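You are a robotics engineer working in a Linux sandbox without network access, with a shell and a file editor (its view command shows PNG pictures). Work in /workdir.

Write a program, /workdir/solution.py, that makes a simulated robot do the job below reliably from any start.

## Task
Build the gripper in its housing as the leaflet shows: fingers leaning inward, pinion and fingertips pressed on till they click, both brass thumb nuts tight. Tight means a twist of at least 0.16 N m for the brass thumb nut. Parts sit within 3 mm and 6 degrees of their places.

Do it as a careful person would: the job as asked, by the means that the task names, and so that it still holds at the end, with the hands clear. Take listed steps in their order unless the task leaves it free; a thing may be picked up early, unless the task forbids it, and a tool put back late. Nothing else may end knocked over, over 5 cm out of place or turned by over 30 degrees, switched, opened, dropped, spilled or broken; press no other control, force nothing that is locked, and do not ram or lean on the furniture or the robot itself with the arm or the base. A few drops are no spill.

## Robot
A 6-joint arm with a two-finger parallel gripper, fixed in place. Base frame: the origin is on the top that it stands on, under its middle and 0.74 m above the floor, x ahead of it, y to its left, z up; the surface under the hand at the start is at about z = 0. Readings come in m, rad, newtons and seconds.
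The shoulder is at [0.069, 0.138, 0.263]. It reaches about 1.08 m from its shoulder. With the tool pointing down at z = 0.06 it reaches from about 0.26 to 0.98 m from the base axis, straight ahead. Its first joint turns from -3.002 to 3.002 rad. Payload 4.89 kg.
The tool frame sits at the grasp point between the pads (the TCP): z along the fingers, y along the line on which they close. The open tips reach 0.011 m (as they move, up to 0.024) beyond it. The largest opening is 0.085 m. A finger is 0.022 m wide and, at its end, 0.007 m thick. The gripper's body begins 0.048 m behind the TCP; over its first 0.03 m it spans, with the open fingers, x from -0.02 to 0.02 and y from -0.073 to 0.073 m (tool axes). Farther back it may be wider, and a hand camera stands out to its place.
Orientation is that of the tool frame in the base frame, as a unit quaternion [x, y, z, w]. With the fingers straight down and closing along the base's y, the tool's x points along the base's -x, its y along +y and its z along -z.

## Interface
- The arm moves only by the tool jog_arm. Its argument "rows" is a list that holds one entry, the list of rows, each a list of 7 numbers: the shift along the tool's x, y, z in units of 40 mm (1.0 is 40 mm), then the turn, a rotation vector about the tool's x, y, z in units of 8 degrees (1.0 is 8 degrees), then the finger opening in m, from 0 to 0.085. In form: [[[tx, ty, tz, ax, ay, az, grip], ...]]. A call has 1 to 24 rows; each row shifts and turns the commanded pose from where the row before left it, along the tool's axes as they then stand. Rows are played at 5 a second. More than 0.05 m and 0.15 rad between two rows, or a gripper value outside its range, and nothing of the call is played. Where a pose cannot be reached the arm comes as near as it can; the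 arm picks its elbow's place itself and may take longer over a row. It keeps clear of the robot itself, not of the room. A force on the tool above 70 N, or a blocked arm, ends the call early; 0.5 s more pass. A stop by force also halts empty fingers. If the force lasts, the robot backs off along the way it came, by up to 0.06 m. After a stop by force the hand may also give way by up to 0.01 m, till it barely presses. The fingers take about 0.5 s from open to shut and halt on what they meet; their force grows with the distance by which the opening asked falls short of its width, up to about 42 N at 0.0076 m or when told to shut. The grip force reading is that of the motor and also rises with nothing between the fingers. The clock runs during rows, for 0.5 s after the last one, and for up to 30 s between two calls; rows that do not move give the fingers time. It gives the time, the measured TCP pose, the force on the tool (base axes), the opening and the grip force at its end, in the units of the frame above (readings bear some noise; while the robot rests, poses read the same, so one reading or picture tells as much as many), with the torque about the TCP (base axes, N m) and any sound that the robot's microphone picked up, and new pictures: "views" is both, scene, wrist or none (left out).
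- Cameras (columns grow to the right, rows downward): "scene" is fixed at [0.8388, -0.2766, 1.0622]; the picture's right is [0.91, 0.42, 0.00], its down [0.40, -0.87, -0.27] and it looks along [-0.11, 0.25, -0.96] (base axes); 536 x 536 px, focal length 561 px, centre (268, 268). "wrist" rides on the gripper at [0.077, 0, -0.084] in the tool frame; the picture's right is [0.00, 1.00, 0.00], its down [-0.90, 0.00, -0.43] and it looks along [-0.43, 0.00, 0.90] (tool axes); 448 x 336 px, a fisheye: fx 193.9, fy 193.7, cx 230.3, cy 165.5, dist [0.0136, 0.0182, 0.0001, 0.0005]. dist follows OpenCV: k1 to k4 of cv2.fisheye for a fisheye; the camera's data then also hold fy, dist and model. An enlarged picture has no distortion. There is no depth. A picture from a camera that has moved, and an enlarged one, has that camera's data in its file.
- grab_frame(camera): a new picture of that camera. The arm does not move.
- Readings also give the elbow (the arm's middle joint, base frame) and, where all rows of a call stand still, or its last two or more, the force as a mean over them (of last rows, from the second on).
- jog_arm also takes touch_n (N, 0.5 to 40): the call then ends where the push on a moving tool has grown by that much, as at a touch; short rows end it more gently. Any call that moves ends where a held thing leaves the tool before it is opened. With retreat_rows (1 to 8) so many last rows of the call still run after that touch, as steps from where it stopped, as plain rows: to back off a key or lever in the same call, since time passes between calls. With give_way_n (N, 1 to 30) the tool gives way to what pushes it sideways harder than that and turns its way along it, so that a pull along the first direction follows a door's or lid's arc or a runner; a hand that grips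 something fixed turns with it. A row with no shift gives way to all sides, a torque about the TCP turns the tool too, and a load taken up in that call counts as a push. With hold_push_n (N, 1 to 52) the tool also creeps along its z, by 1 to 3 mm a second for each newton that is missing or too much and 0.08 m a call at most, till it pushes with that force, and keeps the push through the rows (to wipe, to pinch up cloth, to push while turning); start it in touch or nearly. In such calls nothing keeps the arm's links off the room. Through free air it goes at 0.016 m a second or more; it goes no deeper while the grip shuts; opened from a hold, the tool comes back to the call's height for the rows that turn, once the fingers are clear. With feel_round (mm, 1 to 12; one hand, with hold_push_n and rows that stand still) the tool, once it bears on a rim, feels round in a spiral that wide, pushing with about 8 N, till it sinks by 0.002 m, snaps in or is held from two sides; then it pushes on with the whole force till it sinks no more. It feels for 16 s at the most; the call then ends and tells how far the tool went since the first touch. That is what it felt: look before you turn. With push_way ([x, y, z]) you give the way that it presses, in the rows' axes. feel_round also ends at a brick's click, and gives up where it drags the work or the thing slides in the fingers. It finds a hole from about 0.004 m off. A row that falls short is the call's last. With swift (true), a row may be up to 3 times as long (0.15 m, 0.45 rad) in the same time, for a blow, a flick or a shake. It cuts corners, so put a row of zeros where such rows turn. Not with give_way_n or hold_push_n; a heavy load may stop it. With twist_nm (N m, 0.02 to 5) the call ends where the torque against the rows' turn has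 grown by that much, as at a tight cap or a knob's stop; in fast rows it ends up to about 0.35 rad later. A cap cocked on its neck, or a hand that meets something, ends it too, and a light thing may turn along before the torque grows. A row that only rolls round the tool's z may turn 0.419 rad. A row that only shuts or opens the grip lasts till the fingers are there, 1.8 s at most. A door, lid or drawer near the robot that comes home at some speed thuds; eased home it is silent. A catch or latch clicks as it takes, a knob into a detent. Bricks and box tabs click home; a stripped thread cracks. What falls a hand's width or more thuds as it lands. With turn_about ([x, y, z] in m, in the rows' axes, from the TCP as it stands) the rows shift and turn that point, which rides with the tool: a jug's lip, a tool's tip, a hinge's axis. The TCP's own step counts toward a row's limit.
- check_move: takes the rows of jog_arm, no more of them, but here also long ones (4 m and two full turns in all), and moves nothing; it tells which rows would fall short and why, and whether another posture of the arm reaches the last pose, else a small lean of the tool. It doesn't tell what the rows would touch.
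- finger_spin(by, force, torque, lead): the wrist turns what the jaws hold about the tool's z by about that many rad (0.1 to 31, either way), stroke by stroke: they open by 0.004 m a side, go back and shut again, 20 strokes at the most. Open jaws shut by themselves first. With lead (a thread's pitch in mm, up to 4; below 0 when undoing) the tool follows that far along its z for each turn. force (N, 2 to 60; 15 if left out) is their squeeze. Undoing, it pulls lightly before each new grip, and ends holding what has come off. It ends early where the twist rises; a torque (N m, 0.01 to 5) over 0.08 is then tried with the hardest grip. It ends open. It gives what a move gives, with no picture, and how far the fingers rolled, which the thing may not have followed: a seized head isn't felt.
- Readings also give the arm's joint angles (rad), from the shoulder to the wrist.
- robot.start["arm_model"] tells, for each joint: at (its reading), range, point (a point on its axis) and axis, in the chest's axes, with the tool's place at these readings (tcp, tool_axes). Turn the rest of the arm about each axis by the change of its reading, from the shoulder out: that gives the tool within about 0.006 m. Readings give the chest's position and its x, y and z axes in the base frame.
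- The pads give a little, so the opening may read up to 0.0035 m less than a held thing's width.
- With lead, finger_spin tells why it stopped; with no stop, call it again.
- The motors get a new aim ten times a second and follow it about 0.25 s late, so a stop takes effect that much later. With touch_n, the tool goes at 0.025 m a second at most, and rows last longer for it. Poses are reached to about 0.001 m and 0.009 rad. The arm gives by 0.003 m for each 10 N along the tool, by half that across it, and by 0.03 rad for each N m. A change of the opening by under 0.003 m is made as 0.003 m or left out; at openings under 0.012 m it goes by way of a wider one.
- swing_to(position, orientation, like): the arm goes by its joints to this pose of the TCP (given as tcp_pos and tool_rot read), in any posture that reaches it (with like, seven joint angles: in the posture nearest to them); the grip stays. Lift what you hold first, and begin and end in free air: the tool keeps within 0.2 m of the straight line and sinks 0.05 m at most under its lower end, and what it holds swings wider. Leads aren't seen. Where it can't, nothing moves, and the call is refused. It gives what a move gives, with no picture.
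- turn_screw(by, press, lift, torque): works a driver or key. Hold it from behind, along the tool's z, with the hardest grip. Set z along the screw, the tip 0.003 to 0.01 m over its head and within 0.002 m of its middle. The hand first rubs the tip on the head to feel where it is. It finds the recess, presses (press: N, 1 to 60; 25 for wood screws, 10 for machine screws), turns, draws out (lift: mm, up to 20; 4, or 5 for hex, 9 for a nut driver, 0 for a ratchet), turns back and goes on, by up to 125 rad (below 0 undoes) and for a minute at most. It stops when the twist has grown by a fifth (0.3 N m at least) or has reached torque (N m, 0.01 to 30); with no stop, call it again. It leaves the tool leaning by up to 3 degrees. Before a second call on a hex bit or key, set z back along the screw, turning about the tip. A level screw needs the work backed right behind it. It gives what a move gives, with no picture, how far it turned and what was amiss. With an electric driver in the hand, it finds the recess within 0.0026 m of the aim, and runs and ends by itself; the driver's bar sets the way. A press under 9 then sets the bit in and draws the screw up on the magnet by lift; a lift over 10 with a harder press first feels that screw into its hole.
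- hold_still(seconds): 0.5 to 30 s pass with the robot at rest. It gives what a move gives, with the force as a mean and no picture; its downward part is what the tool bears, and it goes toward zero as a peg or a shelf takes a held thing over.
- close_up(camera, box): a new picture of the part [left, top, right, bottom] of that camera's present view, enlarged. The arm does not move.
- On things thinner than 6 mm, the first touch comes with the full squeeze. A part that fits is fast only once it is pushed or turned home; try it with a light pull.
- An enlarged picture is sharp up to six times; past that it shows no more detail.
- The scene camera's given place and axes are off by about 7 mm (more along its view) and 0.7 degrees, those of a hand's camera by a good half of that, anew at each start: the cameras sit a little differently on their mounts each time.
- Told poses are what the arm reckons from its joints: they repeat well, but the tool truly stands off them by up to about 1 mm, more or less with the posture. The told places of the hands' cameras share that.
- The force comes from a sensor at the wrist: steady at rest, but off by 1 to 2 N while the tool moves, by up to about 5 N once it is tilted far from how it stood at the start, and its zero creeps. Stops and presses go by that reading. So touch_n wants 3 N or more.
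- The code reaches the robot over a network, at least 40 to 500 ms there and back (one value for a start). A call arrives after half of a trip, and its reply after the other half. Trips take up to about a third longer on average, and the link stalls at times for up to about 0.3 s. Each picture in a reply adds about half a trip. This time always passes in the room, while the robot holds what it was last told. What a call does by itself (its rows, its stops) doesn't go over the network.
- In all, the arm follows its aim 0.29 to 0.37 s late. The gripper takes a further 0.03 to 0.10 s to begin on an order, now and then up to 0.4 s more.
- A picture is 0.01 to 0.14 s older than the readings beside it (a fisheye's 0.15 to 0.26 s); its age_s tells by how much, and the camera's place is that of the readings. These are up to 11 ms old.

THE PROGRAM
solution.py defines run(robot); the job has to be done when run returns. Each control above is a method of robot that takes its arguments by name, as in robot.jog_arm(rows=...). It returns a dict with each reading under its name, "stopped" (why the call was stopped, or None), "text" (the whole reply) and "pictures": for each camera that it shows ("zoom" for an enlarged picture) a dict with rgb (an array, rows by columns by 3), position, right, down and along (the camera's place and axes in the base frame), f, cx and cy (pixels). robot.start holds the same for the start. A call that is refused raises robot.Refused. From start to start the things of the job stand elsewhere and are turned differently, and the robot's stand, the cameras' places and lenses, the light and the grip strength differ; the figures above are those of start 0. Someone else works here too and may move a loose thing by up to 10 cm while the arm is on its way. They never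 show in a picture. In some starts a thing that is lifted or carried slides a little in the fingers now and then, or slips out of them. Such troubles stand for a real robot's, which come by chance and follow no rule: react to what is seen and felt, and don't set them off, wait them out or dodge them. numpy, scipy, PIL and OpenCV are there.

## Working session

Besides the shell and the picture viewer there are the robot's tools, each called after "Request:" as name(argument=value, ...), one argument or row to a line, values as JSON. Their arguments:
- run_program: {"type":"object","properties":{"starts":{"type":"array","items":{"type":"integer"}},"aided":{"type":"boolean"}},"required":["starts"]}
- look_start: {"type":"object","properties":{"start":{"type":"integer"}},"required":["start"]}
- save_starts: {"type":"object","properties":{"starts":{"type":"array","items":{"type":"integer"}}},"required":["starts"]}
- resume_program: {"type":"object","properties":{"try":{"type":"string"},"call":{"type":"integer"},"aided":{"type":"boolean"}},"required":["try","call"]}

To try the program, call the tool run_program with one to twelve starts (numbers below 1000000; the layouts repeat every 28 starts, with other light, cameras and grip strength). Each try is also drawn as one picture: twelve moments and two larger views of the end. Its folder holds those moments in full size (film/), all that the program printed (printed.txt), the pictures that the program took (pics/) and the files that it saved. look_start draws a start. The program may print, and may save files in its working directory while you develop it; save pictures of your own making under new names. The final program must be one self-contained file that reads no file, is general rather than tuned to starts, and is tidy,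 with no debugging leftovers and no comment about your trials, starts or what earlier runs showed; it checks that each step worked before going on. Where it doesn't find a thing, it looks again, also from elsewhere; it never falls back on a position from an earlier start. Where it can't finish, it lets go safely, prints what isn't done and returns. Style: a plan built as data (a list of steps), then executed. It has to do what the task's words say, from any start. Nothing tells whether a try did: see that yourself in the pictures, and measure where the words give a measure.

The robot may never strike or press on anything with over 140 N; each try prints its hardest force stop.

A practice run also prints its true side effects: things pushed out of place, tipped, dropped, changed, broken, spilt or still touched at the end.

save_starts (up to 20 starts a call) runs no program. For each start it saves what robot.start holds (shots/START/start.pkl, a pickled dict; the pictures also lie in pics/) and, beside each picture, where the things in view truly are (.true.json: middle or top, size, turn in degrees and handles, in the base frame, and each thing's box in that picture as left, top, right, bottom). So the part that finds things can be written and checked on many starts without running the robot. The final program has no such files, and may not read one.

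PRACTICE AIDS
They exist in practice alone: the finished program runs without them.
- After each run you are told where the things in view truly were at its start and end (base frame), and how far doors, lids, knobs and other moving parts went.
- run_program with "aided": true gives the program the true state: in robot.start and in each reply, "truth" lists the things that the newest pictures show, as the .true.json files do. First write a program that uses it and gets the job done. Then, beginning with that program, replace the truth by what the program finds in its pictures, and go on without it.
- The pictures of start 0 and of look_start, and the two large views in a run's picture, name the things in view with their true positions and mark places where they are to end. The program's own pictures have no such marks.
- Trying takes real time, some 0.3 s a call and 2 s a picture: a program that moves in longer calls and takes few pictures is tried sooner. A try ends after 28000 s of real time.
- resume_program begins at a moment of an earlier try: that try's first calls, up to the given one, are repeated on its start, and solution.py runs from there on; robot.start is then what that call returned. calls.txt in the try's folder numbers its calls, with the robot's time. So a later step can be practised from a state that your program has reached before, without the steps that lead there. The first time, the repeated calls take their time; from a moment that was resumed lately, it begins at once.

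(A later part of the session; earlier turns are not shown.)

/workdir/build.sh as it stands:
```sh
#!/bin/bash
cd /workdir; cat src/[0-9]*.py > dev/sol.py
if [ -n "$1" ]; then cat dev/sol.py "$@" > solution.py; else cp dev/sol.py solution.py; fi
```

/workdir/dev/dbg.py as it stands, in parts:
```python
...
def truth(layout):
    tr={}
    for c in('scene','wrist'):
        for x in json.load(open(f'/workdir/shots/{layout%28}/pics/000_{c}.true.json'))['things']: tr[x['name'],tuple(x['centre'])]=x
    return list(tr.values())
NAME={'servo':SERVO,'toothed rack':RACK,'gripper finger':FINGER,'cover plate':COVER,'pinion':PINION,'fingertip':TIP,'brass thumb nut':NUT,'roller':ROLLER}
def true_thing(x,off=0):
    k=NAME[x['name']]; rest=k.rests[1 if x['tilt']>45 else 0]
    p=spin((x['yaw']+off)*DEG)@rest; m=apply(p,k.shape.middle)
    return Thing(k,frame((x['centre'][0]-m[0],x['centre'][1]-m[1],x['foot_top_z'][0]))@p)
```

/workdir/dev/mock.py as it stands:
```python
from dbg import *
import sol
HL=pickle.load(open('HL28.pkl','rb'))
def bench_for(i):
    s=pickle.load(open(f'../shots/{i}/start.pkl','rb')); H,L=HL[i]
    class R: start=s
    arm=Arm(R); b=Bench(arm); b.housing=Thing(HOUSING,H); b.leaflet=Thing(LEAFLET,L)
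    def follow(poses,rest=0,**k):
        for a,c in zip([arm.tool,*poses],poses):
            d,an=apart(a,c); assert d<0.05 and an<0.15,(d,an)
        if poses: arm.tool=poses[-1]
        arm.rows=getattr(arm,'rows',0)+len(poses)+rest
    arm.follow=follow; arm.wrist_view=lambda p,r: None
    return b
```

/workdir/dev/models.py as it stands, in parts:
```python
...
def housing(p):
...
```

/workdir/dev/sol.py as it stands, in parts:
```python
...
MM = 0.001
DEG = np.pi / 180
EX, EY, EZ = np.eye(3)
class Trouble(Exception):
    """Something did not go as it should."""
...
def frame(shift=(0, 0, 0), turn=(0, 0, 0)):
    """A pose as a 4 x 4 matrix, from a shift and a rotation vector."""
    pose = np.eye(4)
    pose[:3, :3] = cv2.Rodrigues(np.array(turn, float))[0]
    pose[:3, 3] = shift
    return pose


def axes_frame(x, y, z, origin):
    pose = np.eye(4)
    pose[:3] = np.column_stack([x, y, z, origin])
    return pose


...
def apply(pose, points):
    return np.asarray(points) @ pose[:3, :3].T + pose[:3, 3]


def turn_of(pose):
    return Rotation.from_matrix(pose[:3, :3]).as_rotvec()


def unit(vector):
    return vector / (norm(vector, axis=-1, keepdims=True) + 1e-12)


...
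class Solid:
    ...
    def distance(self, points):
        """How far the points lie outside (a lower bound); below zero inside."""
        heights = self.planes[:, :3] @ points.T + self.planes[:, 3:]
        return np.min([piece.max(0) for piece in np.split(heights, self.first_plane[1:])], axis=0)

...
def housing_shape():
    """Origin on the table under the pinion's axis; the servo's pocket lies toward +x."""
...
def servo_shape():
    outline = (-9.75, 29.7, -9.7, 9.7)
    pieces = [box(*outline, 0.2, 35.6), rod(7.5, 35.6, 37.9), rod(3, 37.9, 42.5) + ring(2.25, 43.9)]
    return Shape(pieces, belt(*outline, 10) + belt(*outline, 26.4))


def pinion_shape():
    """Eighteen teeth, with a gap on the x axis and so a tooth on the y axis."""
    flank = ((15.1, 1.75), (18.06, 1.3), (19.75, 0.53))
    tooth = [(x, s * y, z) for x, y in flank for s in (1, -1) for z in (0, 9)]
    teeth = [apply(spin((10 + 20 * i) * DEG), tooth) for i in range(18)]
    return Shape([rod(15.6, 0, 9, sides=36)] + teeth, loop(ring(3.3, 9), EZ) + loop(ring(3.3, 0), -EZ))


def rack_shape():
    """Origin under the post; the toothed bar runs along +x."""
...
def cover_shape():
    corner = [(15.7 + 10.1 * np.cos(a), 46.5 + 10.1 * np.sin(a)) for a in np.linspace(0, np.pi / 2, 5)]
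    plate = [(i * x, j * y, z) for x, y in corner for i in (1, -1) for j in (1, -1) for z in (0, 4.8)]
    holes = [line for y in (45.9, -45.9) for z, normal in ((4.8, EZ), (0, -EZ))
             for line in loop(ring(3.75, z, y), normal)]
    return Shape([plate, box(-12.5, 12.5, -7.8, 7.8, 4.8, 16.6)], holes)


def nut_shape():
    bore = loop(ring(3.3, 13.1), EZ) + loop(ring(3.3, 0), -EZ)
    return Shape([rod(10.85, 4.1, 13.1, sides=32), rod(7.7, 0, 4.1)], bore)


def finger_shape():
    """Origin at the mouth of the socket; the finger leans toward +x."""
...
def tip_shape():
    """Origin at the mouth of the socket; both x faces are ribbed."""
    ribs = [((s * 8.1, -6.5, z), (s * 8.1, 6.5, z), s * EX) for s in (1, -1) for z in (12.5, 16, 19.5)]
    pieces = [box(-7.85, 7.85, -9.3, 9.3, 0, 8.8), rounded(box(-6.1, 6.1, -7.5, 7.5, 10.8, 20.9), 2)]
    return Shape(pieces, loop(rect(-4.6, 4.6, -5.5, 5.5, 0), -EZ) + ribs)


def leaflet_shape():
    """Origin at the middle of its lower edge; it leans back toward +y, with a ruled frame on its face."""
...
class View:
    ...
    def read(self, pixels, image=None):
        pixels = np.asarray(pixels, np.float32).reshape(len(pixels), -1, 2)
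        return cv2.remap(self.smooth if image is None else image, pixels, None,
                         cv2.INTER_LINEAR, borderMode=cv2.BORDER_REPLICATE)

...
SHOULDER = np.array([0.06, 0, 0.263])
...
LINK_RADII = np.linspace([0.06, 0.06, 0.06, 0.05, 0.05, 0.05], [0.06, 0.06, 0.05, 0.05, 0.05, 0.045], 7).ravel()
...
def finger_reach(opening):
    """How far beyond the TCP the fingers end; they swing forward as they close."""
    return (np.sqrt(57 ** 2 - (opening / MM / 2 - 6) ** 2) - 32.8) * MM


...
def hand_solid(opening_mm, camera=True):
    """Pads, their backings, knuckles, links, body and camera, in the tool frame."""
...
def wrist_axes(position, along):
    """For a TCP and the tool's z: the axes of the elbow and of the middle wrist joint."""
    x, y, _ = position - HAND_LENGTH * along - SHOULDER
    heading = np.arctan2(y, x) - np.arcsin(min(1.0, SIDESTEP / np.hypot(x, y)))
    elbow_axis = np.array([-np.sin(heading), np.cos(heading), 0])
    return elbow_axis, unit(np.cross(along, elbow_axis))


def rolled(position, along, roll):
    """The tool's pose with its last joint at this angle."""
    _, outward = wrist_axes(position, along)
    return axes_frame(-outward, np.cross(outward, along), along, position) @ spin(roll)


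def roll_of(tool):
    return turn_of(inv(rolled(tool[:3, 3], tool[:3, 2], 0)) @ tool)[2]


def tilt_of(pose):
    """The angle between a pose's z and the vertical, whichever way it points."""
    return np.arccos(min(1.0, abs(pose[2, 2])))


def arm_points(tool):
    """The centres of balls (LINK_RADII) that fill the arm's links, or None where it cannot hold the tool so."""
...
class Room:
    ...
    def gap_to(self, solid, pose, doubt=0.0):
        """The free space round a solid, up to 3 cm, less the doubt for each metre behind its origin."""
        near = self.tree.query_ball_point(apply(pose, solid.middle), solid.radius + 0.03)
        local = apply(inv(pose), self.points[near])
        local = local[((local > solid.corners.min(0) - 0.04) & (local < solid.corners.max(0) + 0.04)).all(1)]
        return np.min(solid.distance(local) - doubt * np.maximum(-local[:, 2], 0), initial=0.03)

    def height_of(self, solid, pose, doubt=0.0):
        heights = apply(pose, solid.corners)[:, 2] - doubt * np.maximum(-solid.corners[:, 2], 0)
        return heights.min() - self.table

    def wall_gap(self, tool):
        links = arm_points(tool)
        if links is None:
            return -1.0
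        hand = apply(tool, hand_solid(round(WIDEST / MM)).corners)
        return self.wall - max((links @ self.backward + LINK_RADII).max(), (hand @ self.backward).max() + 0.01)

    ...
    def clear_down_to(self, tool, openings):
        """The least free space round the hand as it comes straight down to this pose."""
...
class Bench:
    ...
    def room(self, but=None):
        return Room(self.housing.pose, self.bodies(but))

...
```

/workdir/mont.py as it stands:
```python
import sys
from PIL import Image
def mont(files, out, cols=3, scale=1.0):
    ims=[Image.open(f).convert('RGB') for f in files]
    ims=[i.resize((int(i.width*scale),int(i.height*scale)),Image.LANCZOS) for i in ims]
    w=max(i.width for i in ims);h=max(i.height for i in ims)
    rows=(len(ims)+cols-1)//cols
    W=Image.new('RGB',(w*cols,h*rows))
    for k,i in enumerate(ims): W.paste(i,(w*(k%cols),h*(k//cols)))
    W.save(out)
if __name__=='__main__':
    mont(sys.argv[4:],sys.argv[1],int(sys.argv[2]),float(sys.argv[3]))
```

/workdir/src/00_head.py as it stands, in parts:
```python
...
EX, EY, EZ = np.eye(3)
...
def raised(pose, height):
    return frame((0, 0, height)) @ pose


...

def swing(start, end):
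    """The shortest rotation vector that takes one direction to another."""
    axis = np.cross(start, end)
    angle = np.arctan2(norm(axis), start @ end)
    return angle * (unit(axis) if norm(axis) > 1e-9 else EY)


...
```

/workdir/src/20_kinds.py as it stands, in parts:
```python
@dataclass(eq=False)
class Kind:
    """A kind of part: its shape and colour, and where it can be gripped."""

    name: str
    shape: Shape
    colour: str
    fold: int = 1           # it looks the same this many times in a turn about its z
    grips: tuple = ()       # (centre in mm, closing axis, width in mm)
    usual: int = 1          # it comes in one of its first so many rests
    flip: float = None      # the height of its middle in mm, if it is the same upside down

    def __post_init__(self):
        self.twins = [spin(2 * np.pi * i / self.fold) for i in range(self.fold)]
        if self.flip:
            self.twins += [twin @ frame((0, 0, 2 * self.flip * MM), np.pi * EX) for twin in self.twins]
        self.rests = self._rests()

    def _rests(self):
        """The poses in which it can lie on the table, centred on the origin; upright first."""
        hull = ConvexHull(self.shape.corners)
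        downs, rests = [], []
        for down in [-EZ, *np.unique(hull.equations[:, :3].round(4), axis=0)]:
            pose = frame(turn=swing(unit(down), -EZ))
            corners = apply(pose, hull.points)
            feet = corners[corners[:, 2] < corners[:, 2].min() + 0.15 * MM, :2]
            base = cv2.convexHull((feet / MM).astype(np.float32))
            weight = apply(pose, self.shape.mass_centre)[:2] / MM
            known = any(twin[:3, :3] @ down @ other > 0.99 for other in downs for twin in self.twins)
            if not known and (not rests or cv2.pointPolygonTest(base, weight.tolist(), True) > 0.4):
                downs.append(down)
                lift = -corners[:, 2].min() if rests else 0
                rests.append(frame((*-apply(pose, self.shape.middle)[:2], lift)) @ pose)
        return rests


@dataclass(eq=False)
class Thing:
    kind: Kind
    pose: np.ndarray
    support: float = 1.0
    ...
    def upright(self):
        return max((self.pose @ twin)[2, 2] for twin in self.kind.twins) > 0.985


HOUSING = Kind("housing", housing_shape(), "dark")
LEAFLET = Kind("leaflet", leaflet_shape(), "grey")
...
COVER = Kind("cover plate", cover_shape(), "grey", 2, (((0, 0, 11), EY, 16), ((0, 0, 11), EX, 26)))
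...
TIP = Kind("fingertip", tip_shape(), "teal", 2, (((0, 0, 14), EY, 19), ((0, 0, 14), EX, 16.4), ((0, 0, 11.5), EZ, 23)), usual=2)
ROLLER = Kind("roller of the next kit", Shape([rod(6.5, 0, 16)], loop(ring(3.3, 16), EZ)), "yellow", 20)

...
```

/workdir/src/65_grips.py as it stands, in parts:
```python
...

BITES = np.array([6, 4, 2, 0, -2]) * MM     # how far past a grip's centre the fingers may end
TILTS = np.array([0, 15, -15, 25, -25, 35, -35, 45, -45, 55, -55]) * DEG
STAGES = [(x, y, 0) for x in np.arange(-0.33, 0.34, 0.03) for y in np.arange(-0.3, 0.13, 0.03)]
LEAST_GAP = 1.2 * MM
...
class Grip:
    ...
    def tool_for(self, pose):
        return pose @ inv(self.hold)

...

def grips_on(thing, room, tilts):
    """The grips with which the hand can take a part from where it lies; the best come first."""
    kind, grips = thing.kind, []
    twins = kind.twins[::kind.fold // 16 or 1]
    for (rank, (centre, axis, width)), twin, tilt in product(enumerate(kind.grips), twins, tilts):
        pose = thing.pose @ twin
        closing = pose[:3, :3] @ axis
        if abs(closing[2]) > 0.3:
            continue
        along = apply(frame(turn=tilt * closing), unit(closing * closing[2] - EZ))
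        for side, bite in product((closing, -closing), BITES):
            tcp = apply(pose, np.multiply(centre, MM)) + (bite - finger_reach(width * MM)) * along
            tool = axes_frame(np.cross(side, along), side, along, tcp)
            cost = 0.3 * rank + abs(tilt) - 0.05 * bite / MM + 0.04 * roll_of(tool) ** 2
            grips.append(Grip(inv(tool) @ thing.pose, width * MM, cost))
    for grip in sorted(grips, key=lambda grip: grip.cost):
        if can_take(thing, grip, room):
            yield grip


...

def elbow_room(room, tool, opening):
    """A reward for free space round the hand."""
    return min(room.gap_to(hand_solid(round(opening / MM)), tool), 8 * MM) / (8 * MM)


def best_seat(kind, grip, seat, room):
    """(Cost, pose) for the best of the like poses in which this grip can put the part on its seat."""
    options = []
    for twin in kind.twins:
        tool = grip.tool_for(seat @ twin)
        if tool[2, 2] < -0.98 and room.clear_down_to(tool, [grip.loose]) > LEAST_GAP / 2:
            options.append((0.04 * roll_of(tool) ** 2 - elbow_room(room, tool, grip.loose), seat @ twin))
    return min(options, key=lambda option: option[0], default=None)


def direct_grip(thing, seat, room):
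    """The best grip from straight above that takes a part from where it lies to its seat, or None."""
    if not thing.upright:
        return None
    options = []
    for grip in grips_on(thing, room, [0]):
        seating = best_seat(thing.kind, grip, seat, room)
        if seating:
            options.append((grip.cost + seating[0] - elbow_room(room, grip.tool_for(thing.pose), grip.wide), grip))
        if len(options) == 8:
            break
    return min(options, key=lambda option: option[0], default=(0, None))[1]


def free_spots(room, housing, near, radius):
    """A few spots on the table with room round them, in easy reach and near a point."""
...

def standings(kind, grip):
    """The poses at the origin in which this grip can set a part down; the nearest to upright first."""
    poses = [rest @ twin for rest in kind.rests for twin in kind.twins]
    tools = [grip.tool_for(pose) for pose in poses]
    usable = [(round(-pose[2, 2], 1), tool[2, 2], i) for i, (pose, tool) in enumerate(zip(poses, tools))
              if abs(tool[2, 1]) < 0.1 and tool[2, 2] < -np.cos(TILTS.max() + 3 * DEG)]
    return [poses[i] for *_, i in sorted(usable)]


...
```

```bash
cd /workdir && python3 - <<'EOF'
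p='/workdir/src/65_grips.py'; s=open(p).read()
s=s.replace('np.array([6, 4, 2, 0, -2])','np.array([6, 4.5, 2.5, 1, -0.5, -2])')
s=s.replace('def grips_on(thing, room, tilts):','def grips_on(thing, room, tilts=TILTS, bites=BITES):')
s=s.replace('product((closing, -closing), BITES)','product((closing, -closing), bites)')
s=s.replace('grips_on(thing, room, [0]):','grips_on(thing, room, TILTS[:1], BITES[:3]):')
a=s.index('def standings')
s=s[:a]+'''def standing_for(kind, grip):
    """The pose at the origin, as near to upright as may be, in which this grip can set a part down."""
    poses = np.array(kind.rests)[:, None] @ kind.twins
    tools = grip.tool_for(poses)
    usable = (abs(tools[..., 2, 1]) < 0.1) & (tools[..., 2, 2] < -np.cos(TILTS.max() + 3 * DEG))
    merit = np.where(usable, poses[..., 2, 2].round(1) - 0.01 * tools[..., 2, 2], -9)
    return poses[np.unravel_index(merit.argmax(), merit.shape)]


def is_handy(thing, seat, room):
    """Whether a part can go from there to its seat or, if it lies, be turned nearer to upright."""
    if thing.upright:
        return direct_grip(thing, seat, room) is not None
    return any(standing_for(thing.kind, grip)[2, 2] > thing.pose[2, 2] + 0.15 for grip in grips_on(thing, room))


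def place_for(kind, grip, spots, seat, room):
    """A handy pose on one of the spots in which this grip can set a part down, or None."""
    standing = standing_for(kind, grip)
    for spot in spots:
        poses = [frame(spot, yaw * EZ) @ standing for yaw in np.arange(0, 360, 20) * DEG]
        tools = [grip.tool_for(pose) for pose in poses]
        costs = [0.1 * roll_of(tool) ** 2 - tool[:3, 2] @ unit((spot - SHOULDER) * (1, 1, 0)) for tool in tools]
        for i in np.argsort(costs):
            if room.clear_down_to(tools[i], [grip.width, grip.wide]) > LEAST_GAP:
                if is_handy(Thing(kind, poses[i]), seat, room):
                    return poses[i]
    return None


def relay(thing, seat, room, housing):
    """A (grip, pose) that takes a part to a better place on the table, upright if it can be."""
    kind = thing.kind
    spots = free_spots(room, housing, thing.middle, kind.shape.radius)

    def cost(grip):
        standing = standing_for(kind, grip)
        steepest = max(tilt_of(grip.tool_for(pose)) for pose in (thing.pose, standing))
        return grip.cost + 2 * steepest - 5 * standing[2, 2] - elbow_room(room, grip.tool_for(thing.pose), grip.wide)

    for grip in sorted(grips_on(thing, room), key=cost):
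        pose = place_for(kind, grip, spots, seat, room)
        if pose is not None:
            return grip, pose
    raise Trouble(f"the hand cannot get at the {kind.name}")


'''
open(p,'w').write(s)
EOF
./build.sh; cd dev; (timeout 560 python3 t8.py 0 $(seq 0 13) > /tmp/a.txt 2>&1 &) ; timeout 560 python3 t8.py 180 $(seq 14 27) > /tmp/b.txt 2>&1; sleep 15; cat /tmp/a.txt /tmp/b.txt
```

```text
0 rvo(6) ion(2) ack>15/15(6) ack(6) ate>25/25(3) nut(6) nut>25/25(6) ger(6) ger(6) tip>45/45(6) tip>15/15>0/0>0/0>0/0 232s
1 rvo(6) ion(2) ack(6) ack(6) ate(2) nut(6) nut>15/15(6) ger(6) ger(6) tip>45/45(6) tip>0/0>45/45(6) 161s
2 rvo>0/0(6) ion(3) ack(6) ack(6) ate(2) nut(6) nut(6) ger>15/15(6) ger(6) tip>0/0>45/45(6) tip>25/25>0/0>0/0>0/0 113s
14 rvo(6) ion(2) ack(6) ack(6) ate(2) nut>15/15(6) nut(6) ger>0/0(6) ger>25/25(6) tip>45/45(6) tip>0/0>45/45(6) 83s
15 rvo(6) ion(3) ack(6) ack(4) ate>25/25(2) nut(6) nut>15/15(6) ger(6) ger(6) tip>35/55(6) tip>15/15>45/45(6) 85s
16 rvo(6) ion(2) ack(6) ack(6) ate(2) nut(6) nut(6) ger(6) ger(3) tip>0/0>0/0>0/0>0/0 tip>15/15>45/45(6) 88s
17 rvo(6) ion(2) ack(6) ack(6) ate(2) nut(6) nut(4) ger(6) gerFAIL tip>15/15>45/45(6) tip>0/0>0/0>0/0>0/0 90s
18 rvo>15/15(6) ion(2) ack(6) ack(6) ateFAIL nut>25/25(6) nut(6) ger(6) ger(6) tip>0/0>45/45(6) tip>45/45(6) 81s
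19 rvo(6) ion(3) ack(6) ack(6) ate(2) nut>15/15(6) nut>35/35(6) ger(6) ger(6) tip>0/0>45/45(6) tip>45/45(6) 107s
```

```bash
cd /workdir/dev && pkill -f t8.py; cat > t9.py <<'EOF'
from mock import *
import cProfile,pstats
i=int(sys.argv[1]); nm=sys.argv[2]; off=int(sys.argv[3])
b=bench_for(i); H=b.housing.pose
b.loose=[true_thing(x,off if x['name']=='fingertip' else 0) for x in truth(i) if x['name'] in NAME and x['name']!='roller']
for th in b.loose:
    th.pose[2,3]+=H[2,3]
    if nm in th.kind.name:
        room=b.room(th); print(th.kind.name,apply(inv(H),th.middle)*1000,'r',norm((th.middle-SHOULDER)[:2]),'gap',room.gap_to(th.kind.shape,th.pose))
        t=time.time(); gs=list(grips_on(th,room)); print(len(gs),'%.1fs'%(time.time()-t),sorted({(round(g.width*1000),round(tilt_of(g.tool_for(th.pose))/DEG),round(float(standing_for(th.kind,g)[2,2]),1)) for g in gs}))
if len(sys.argv)>4:
    cProfile.run('list(grips_on(th,room))','/tmp/p'); pstats.Stats('/tmp/p').sort_stats('cumtime').print_stats(14)
EOF
timeout 200 python3 t9.py 0 tip 0 p | cut -c1-200; timeout 100 python3 t9.py 17 finger 180;  timeout 100 python3 t9.py 18 cover 180
```

```text
fingertip [-177.37   89.54    8.1 ] r 0.525552090662762 gap 0.03
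220 1.2s [(19, 0, 0.0), (19, 15, 0.0), (19, 25, 0.0), (19, 35, 0.0), (19, 35, 1.0), (23, 0, 0.0), (23, 15, 0.0), (23, 25, 0.0), (23, 35, 0.0), (23, 45, 0.0), (23, 55, 0.0)]
fingertip [99.09 57.47  8.1 ] r 0.799723077071057 gap 0.023624439229237713
60 1.2s [(23, 0, 0.0), (23, 15, 0.0), (23, 25, 0.0)]
Fri Dec 25 00:40:38 2026    /tmp/p

         1653040 function calls in 2.355 seconds

   Ordered by: cumulative time
   List reduced from 175 to 14 due to restriction <14>

   ncalls  tottime  percall  cumtime  percall filename:lineno(function)
        1    0.000    0.000    2.355    2.355 {built-in method builtins.exec}
        1    0.001    0.001    2.355    2.355 <string>:1(<module>)
      113    0.039    0.000    2.353    0.021 /workdir/dev/sol.py:948(grips_on)
     2112    0.008    0.000    1.430    0.001 /workdir/dev/sol.py:968(can_take)
     1248    0.005    0.000    1.248    0.001 /workdir/dev/sol.py:868(clear_down_to)
     1472    0.015    0.000    1.205    0.001 /workdir/dev/sol.py:857(clearance)
     2864    0.016    0.000    0.967    0.000 /workdir/dev/sol.py:691(roll_of)
     1836    0.034    0.000    0.621    0.000 /workdir/dev/sol.py:700(arm_points)
     2864    0.023    0.000    0.528    0.000 /workdir/dev/sol.py:685(rolled)
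     4700    0.079    0.000    0.423    0.000 /workdir/dev/sol.py:677(wrist_axes)
     1472    0.007    0.000    0.405    0.000 /workdir/dev/sol.py:850(wall_gap)
     2864    0.115    0.000    0.352    0.000 /workdir/dev/sol.py:56(turn_of)


finger [-173.85   -2.32   32.  ] r 0.8488769050928409 gap 0.029340862048884524
108 1.2s [(19, 0, 1.0), (19, 15, 1.0), (19, 25, 1.0), (19, 35, 1.0), (19, 45, 1.0), (19, 55, 1.0)]
finger [-27.92  77.    32.  ] r 0.7310492459472206 gap 0.014322938252250852
0 1.0s []
fingertip [-222.95  178.43    8.1 ] r 0.9496988996518843 gap 0.03
50 0.7s [(23, 15, 0.0), (23, 25, 0.0), (23, 35, 0.0), (23, 45, 0.0)]
fingertip [-173.42   47.89    8.1 ] r 0.860465571652928 gap 0.02079765517690566
60 1.1s [(19, 0, 0.0), (23, 15, 0.0), (23, 25, 0.0)]
cover plate [260.46 161.02   8.3 ] r 1.0388094146666171 gap 0.03
0 0.2s []
```

```bash
cd /workdir/dev && cat > t10.py <<'EOF'
from mock import *
i=18
b=bench_for(i); H=b.housing.pose
b.loose=[true_thing(x,0) for x in truth(i) if x['name'] in NAME and x['name']!='roller']
th=[t for t in b.loose if t.kind is COVER][0]; room=b.room(th)
print(turn_of(th.pose)/DEG, np.arctan2(*(th.middle-SHOULDER)[1::-1])/DEG, apply(inv(H),SHOULDER), turn_of(H)/DEG)
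for (c,axis,w) in COVER.grips:
  for tilt in (25,35,45,55,-25,-35,-45,-55):
    closing=th.pose[:3,:3]@axis; along=apply(frame(turn=tilt*DEG*closing),-EZ)
    for side in (closing,-closing):
        tool=axes_frame(np.cross(side,along),side,along,apply(th.pose,np.multiply(c,MM))+(-2*MM-finger_reach(w*MM))*along)
        if arm_points(tool) is not None:
            h=hand_solid(w+11); links=arm_points(tool)
            print(w,tilt,'roll %.1f wall %.3f links %.3f hand %.3f'%(roll_of(tool),room.wall_gap(tool),(room.tree.query(links)[0]-LINK_RADII).min(),room.gap_to(h,tool,.06)),'low %.3f'%room.height_of(h,tool,.06), 'own %.4f'%hand_solid(w+5).distance(apply(inv(tool)@th.pose,COVER.shape.cloud)).min(), room.clear_down_to(tool,[(w+11)*MM]))
EOF
timeout 100 python3 t10.py; cd ..; python3 mont.py /tmp/m.png 2 1 shots/18/pics/000_scene.png shots/17/pics/000_scene.png
```

```text
[ 0.  0. 19.] -23.72728134857229 [-0.71 -0.21  0.26] [ -0.     0.   -44.94]
```

View /tmp/m.png

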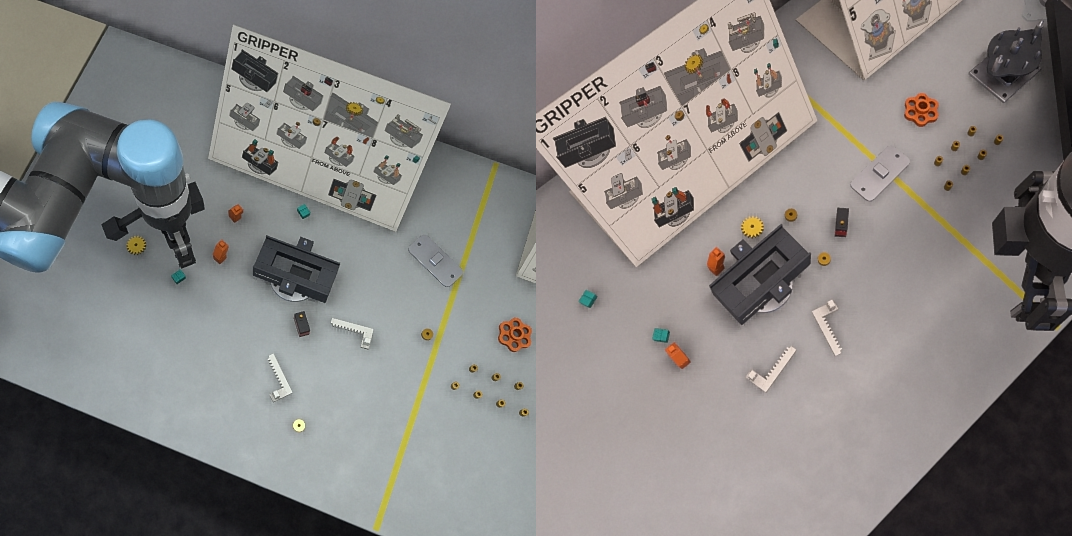

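```bash
cd /workdir && python3 - <<'EOF'
p='/workdir/src/00_head.py'; s=open(p).read()
s=s.replace('''def swing(start, end):
    """The shortest rotation vector that takes one direction to another."""
    axis = np.cross(start, end)''','''def cross(a, b):
    return np.array([a[1] * b[2] - a[2] * b[1], a[2] * b[0] - a[0] * b[2], a[0] * b[1] - a[1] * b[0]])


def swing(start, end):
    """The shortest rotation vector that takes one direction to another."""
    axis = cross(start, end)''')
open(p,'w').write(s)
for f in ('40_body','60_room','65_grips','70_bench'):
    p=f'/workdir/src/{f}.py'; s=open(p).read(); s=s.replace('np.cross(','cross(')
    s=s.replace('''    return turn_of(inv(rolled(tool[:3, 3], tool[:3, 2], 0)) @ tool)[2]''','''    _, outward = wrist_axes(tool[:3, 3], tool[:3, 2])
    return np.arctan2(outward @ tool[:3, 1], -outward @ tool[:3, 0])''')
    open(p,'w').write(s)
p='/workdir/src/20_kinds.py'; s=open(p).read()
a=s.index('HOUSING = Kind'); b=s.index('ROLLER = Kind')
s=s[:a]+'''def by_corners(centre, length, width, other=EX):
    """The two grips across the corners of a block that is so long along the other axis, and so wide along y."""
    return [(centre, unit(EY + side * other), (length + width) / np.sqrt(2)) for side in (1, -1)]


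HOUSING = Kind("housing", housing_shape(), "dark")
LEAFLET = Kind("leaflet", leaflet_shape(), "grey")
SERVO = Kind("servo", servo_shape(), "dark", [((10, 0, 31), EX, 40)],
             [((10, 0, 27), EY, 20), ((10, 0, 18), EY, 20), *by_corners((10, 0, 27), 40, 20)])
PINION = Kind("pinion", pinion_shape(), "yellow", [((0, 0, 4.5), EX, 39.2)], [((0, 0, 4.5), EZ, 9)], 18, flip=4.5)
RACK = Kind("rack", rack_shape(), "grey", [((0, 0, 19), EX, 12), ((0, 0, 19), EY, 10)],
            [((45, -23.5, 4), EY, 14.7), *by_corners((0, 0, 19), 12, 10)])
COVER = Kind("cover plate", cover_shape(), "grey", [((0, 0, 11), EY, 15.6), ((0, 0, 11), EX, 25)],
             [*by_corners((0, 0, 11), 25, 15.6), ((0, 0, 2.4), EX, 51.6)], 2)
NUT = Kind("thumb nut", nut_shape(), "yellow", [((0, 0, 8.5), EX, 21.7)], [], 32)
FINGER = Kind("finger", finger_shape(), "orange", [((7, 0, 44), EY, 19.2)],
              [((0, 0, 16), EX, 20.4), ((10, 0, 59.5), EX, 8), ((10, 0, 59.5), EY, 10),
               *by_corners((10, 0, 59.5), 8, 10)])
TIP = Kind("fingertip", tip_shape(), "teal", [((0, 0, 14), EY, 19), ((0, 0, 14), EX, 16.4)],
           [((0, 0, 11.5), EZ, 23), *by_corners((0, 0, 11.5), 22, 18, EZ)], 2, usual=2)
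'''+s[b:]
s=s.replace('''    fold: int = 1           # it looks the same this many times in a turn about its z
    grips: tuple = ()       # (centre in mm, closing axis, width in mm)
''','''    grips: list = ()        # for putting it in: (centre in mm, closing axis, width in mm)
    spare_grips: list = ()  # more of them, only for moving it to a better place
    fold: int = 1           # it looks the same this many times in a turn about its z
''').replace('"yellow", 20)','"yellow", fold=20)')
open(p,'w').write(s)
p='/workdir/src/65_grips.py'; s=open(p).read()
a=s.index('@dataclass'); b=s.index('def elbow_room')
s=s[:a]+'''@dataclass
class Grip:
    """A way to hold a part; the hold is the part's pose in the tool frame."""

    hold: np.ndarray
    width: float
    wide: float     # the opening with which the hand comes down over the part
    cost: float

    def tool_for(self, pose):
        return pose @ inv(self.hold)

    @property
    def loose(self):
        return self.width + 5 * MM


def grips_on(thing, room, direct=False):
    """The grips with which the hand can take a part from where it lies."""
    kind = thing.kind
    places = [*kind.grips] if direct else [*kind.grips, *kind.spare_grips]
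    twins = kind.twins[:kind.fold // 2 or 1:kind.fold // 32 + 1]
    for (rank, (centre, axis, width)), twin in product(enumerate(places), twins):
        pose, width = thing.pose @ twin, width * MM
        closing, centre = pose[:3, :3] @ axis, apply(pose, np.multiply(centre, MM))
        if abs(closing[2]) > 0.3:
            continue
        for tilt, side in product(TILTS[:1] if direct else TILTS, (closing, -closing)):
            along = apply(frame(turn=tilt * closing), unit(closing * closing[2] - EZ))
            at_centre = axes_frame(cross(side, along), side, along, centre - finger_reach(width) * along)
            if arm_points(at_centre) is None:
                continue
            cost = 0.3 * rank + abs(tilt) + 0.04 * roll_of(at_centre) ** 2
            for spare, bite in product((11 * MM, 6 * MM), BITES[:3] if direct else BITES):
                hold = inv(at_centre @ frame(bite * EZ)) @ thing.pose
                grip = Grip(hold, width, width + spare, cost - (0.05 * bite + 0.1 * spare) / MM)
                if can_take(thing, grip, room):
                    yield grip
                    if not direct:
                        break


def can_take(thing, grip, room):
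    tool, hand = grip.tool_for(thing.pose), hand_solid(round(grip.loose / MM))
    if room.height_of(hand_solid(round(grip.width / MM)), tool) < 1.5 * MM:
        return False
    if room.clear_down_to(tool, [grip.wide]) < LEAST_GAP:
        return False
    return all(hand.distance(apply(inv(raised(tool, height)) @ thing.pose, thing.kind.shape.cloud)).min() > MM
               for height in (0, 0.01, 0.025))


'''+s[b:]
s=s.replace('''    for grip in grips_on(thing, room, TILTS[:1], BITES[:3]):
''','''    for grip in sorted(grips_on(thing, room, direct=True), key=lambda grip: grip.cost):
''')
s=s.replace('''    for twin in kind.twins:
        tool = grip.tool_for(seat @ twin)''','''    for twin in kind.twins[::kind.fold // 32 + 1]:
        tool = grip.tool_for(seat @ twin)''')
s=s.replace("if len(options) == 8:","if len(options) == 6:")
open(p,'w').write(s)
EOF
./build.sh; cd dev; sed -i "s/if g: s+=.*/if g: s+='(%d,%d)'%(g.width*1000,(g.wide-g.width)*1000+.1); break/" t8.py; cat > t11.py <<'EOF'
from mock import *
b=bench_for(0); H=b.housing.pose
b.loose=[true_thing(x,0) for x in truth(0) if x['name']=='fingertip']
th=b.loose[1]; room=b.room(th); seat=H@frame((.043,0,.1339))
g,p=relay(th,seat,room,H); th.pose=p; print(apply(inv(H),th.middle))
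for g in grips_on(th,room):
    st=standing_for(TIP,g)
    if st[2,2]>.9: print(g.width,tilt_of(g.tool_for(th.pose))/DEG,tilt_of(g.tool_for(st))/DEG,room.height_of(hand_solid(19),g.tool_for(st)),place_for(TIP,g,free_spots(room,H,th.middle,.017),seat,room) is not None)
EOF
timeout 100 python3 t11.py; timeout 400 python3 t8.py 0 0 17 18 2
```

```text
[0.06 0.12 0.01]
0.019 35.00000000008185 54.99999999995013 0.005848871652923761 True
0.019 35.00000000008185 54.99999999995013 -0.004524018565460292 False
0.019 45.0000000000573 44.999999999967315 0.00834232523607928 True
0.019 45.0000000000573 44.999999999967315 0.00834232523607928 True
0 rvo(40,11) ion(39,11) ack>15/15(12,11) ack(12,11) ate>25/25(15,11) nut(21,11) nut>25/25(21,11) ger(19,11) ger(19,11) tip>45/45(19,11) tip>15/15>0/0>0/0>0/0 40s
17 rvo(40,11) ion(39,11) ack(12,11) ack(12,11) ate(15,11) nut(21,11) nut(21,11) ger(19,11) ger>0/0(19,11) tip>15/15>45/45(19,11) tip>0/0>45/45(19,11) 22s
18 rvo>15/15(40,11) ion(39,11) ack(12,11) ack(12,11) ate>35/35(15,11) nut>25/25(21,11) nut(21,11) ger(19,11) ger(19,11) tip>0/0>0/0>45/45(19,11) tip>45/45(19,11) 13s
2 rvo>0/0(40,11) ion(39,11) ack(12,11) ack(12,11) ate(15,11) nut(21,11) nut(21,11) ger>15/15(19,11) ger(19,11) tip>0/0>45/45(19,11) tip>25/25>0/0>0/0>0/0 18s
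```

```bash
cd /workdir/dev && sed -e "s/th.pose=p$/th.pose=p; kind is TIP and print(apply(inv(H),th.middle),g.width,p[2,:3],[(round(g.width*1000),round(tilt_of(g.tool_for(th.pose))\/DEG),round(standing_for(kind,g)[2,2],1)) for g in grips_on(th,room) if standing_for(kind,g)[2,2]>.1])/" t8.py > /tmp/t8b.py; cp /tmp/t8b.py t8b.py; timeout 300 python3 t8b.py 0 0
```

```text
[-0.18  0.09  0.01] 0.019 [0. 0. 1.] [(19, 0, np.float64(1.0)), (19, 0, np.float64(1.0)), (19, 15, np.float64(1.0)), (19, 15, np.float64(1.0)), (19, 15, np.float64(1.0)), (19, 15, np.float64(1.0)), (19, 25, np.float64(1.0)), (19, 25, np.float64(1.0)), (19, 25, np.float64(1.0)), (19, 25, np.float64(1.0)), (19, 35, np.float64(1.0)), (19, 35, np.float64(1.0)), (19, 35, np.float64(1.0)), (19, 45, np.float64(1.0)), (19, 45, np.float64(1.0)), (19, 55, np.float64(1.0)), (16, 0, np.float64(1.0)), (16, 0, np.float64(1.0)), (16, 15, np.float64(1.0)), (16, 15, np.float64(1.0)), (16, 15, np.float64(1.0)), (16, 15, np.float64(1.0)), (16, 25, np.float64(1.0)), (16, 25, np.float64(1.0)), (16, 25, np.float64(1.0)), (16, 35, np.float64(1.0)), (16, 35, np.float64(1.0)), (16, 45, np.float64(1.0)), (16, 45, np.float64(1.0)), (16, 55, np.float64(1.0))]
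[0.06 0.12 0.01] 0.023 [1. 0. 0.] [(19, 35, np.float64(1.0))]
[0.06 0.12 0.01] 0.019 [1. 0. 0.] [(19, 35, np.float64(1.0))]
[0.06 0.12 0.01] 0.019 [1. 0. 0.] [(19, 35, np.float64(1.0))]
[0.06 0.12 0.01] 0.019 [1. 0. 0.] [(19, 35, np.float64(1.0))]
0 rvo(40,11) ion(39,11) ack>15/15(12,11) ack(12,11) ate>25/25(15,11) nut(21,11) nut>25/25(21,11) ger(19,11) ger(19,11) tip>45/45(19,11) tip>15/15>0/0>0/0>0/0 47s
```

```bash
cd /workdir && python3 - <<'EOF'
p='/workdir/src/65_grips.py'; s=open(p).read()
s=s.replace('''    usable = (abs(tools[..., 2, 1]) < 0.1) & (tools[..., 2, 2] < -np.cos(TILTS.max() + 3 * DEG))
''','''    lowest = (tools[..., 2, :3] @ hand_solid(round(grip.width / MM)).corners.T).min(-1) + tools[..., 2, 3]
    usable = (abs(tools[..., 2, 1]) < 0.1) & (tools[..., 2, 2] < -np.cos(TILTS.max() + 3 * DEG)) & (lowest > 1.4 * MM)
''').replace("np.arange(-0.3, 0.13, 0.03)","np.arange(-0.3, 0.04, 0.03)")
open(p,'w').write(s)
EOF
./build.sh; cd dev; (timeout 1500 python3 t8.py 0 $(seq 0 27) > /tmp/a.txt 2>&1 &) ; (timeout 1500 python3 t8.py 180 $(seq 0 27) > /tmp/b.txt 2>&1 &); sleep 1; grep -n "" ../runs/016_start0/calls.txt | head -8; ls ../runs/016_start0
```

```text
1:1 0.0 s grab_frame
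2:2 4.7 s jog_arm
3:3 10.3 s jog_arm
4:4 11.8 s jog_arm
5:5 11.8 s close_up
6:6 15.6 s jog_arm
7:7 15.7 s close_up
8:8 19.0 s jog_arm
calls.txt
film
film.png
log.pkl
pics
printed.txt
solution.py
```

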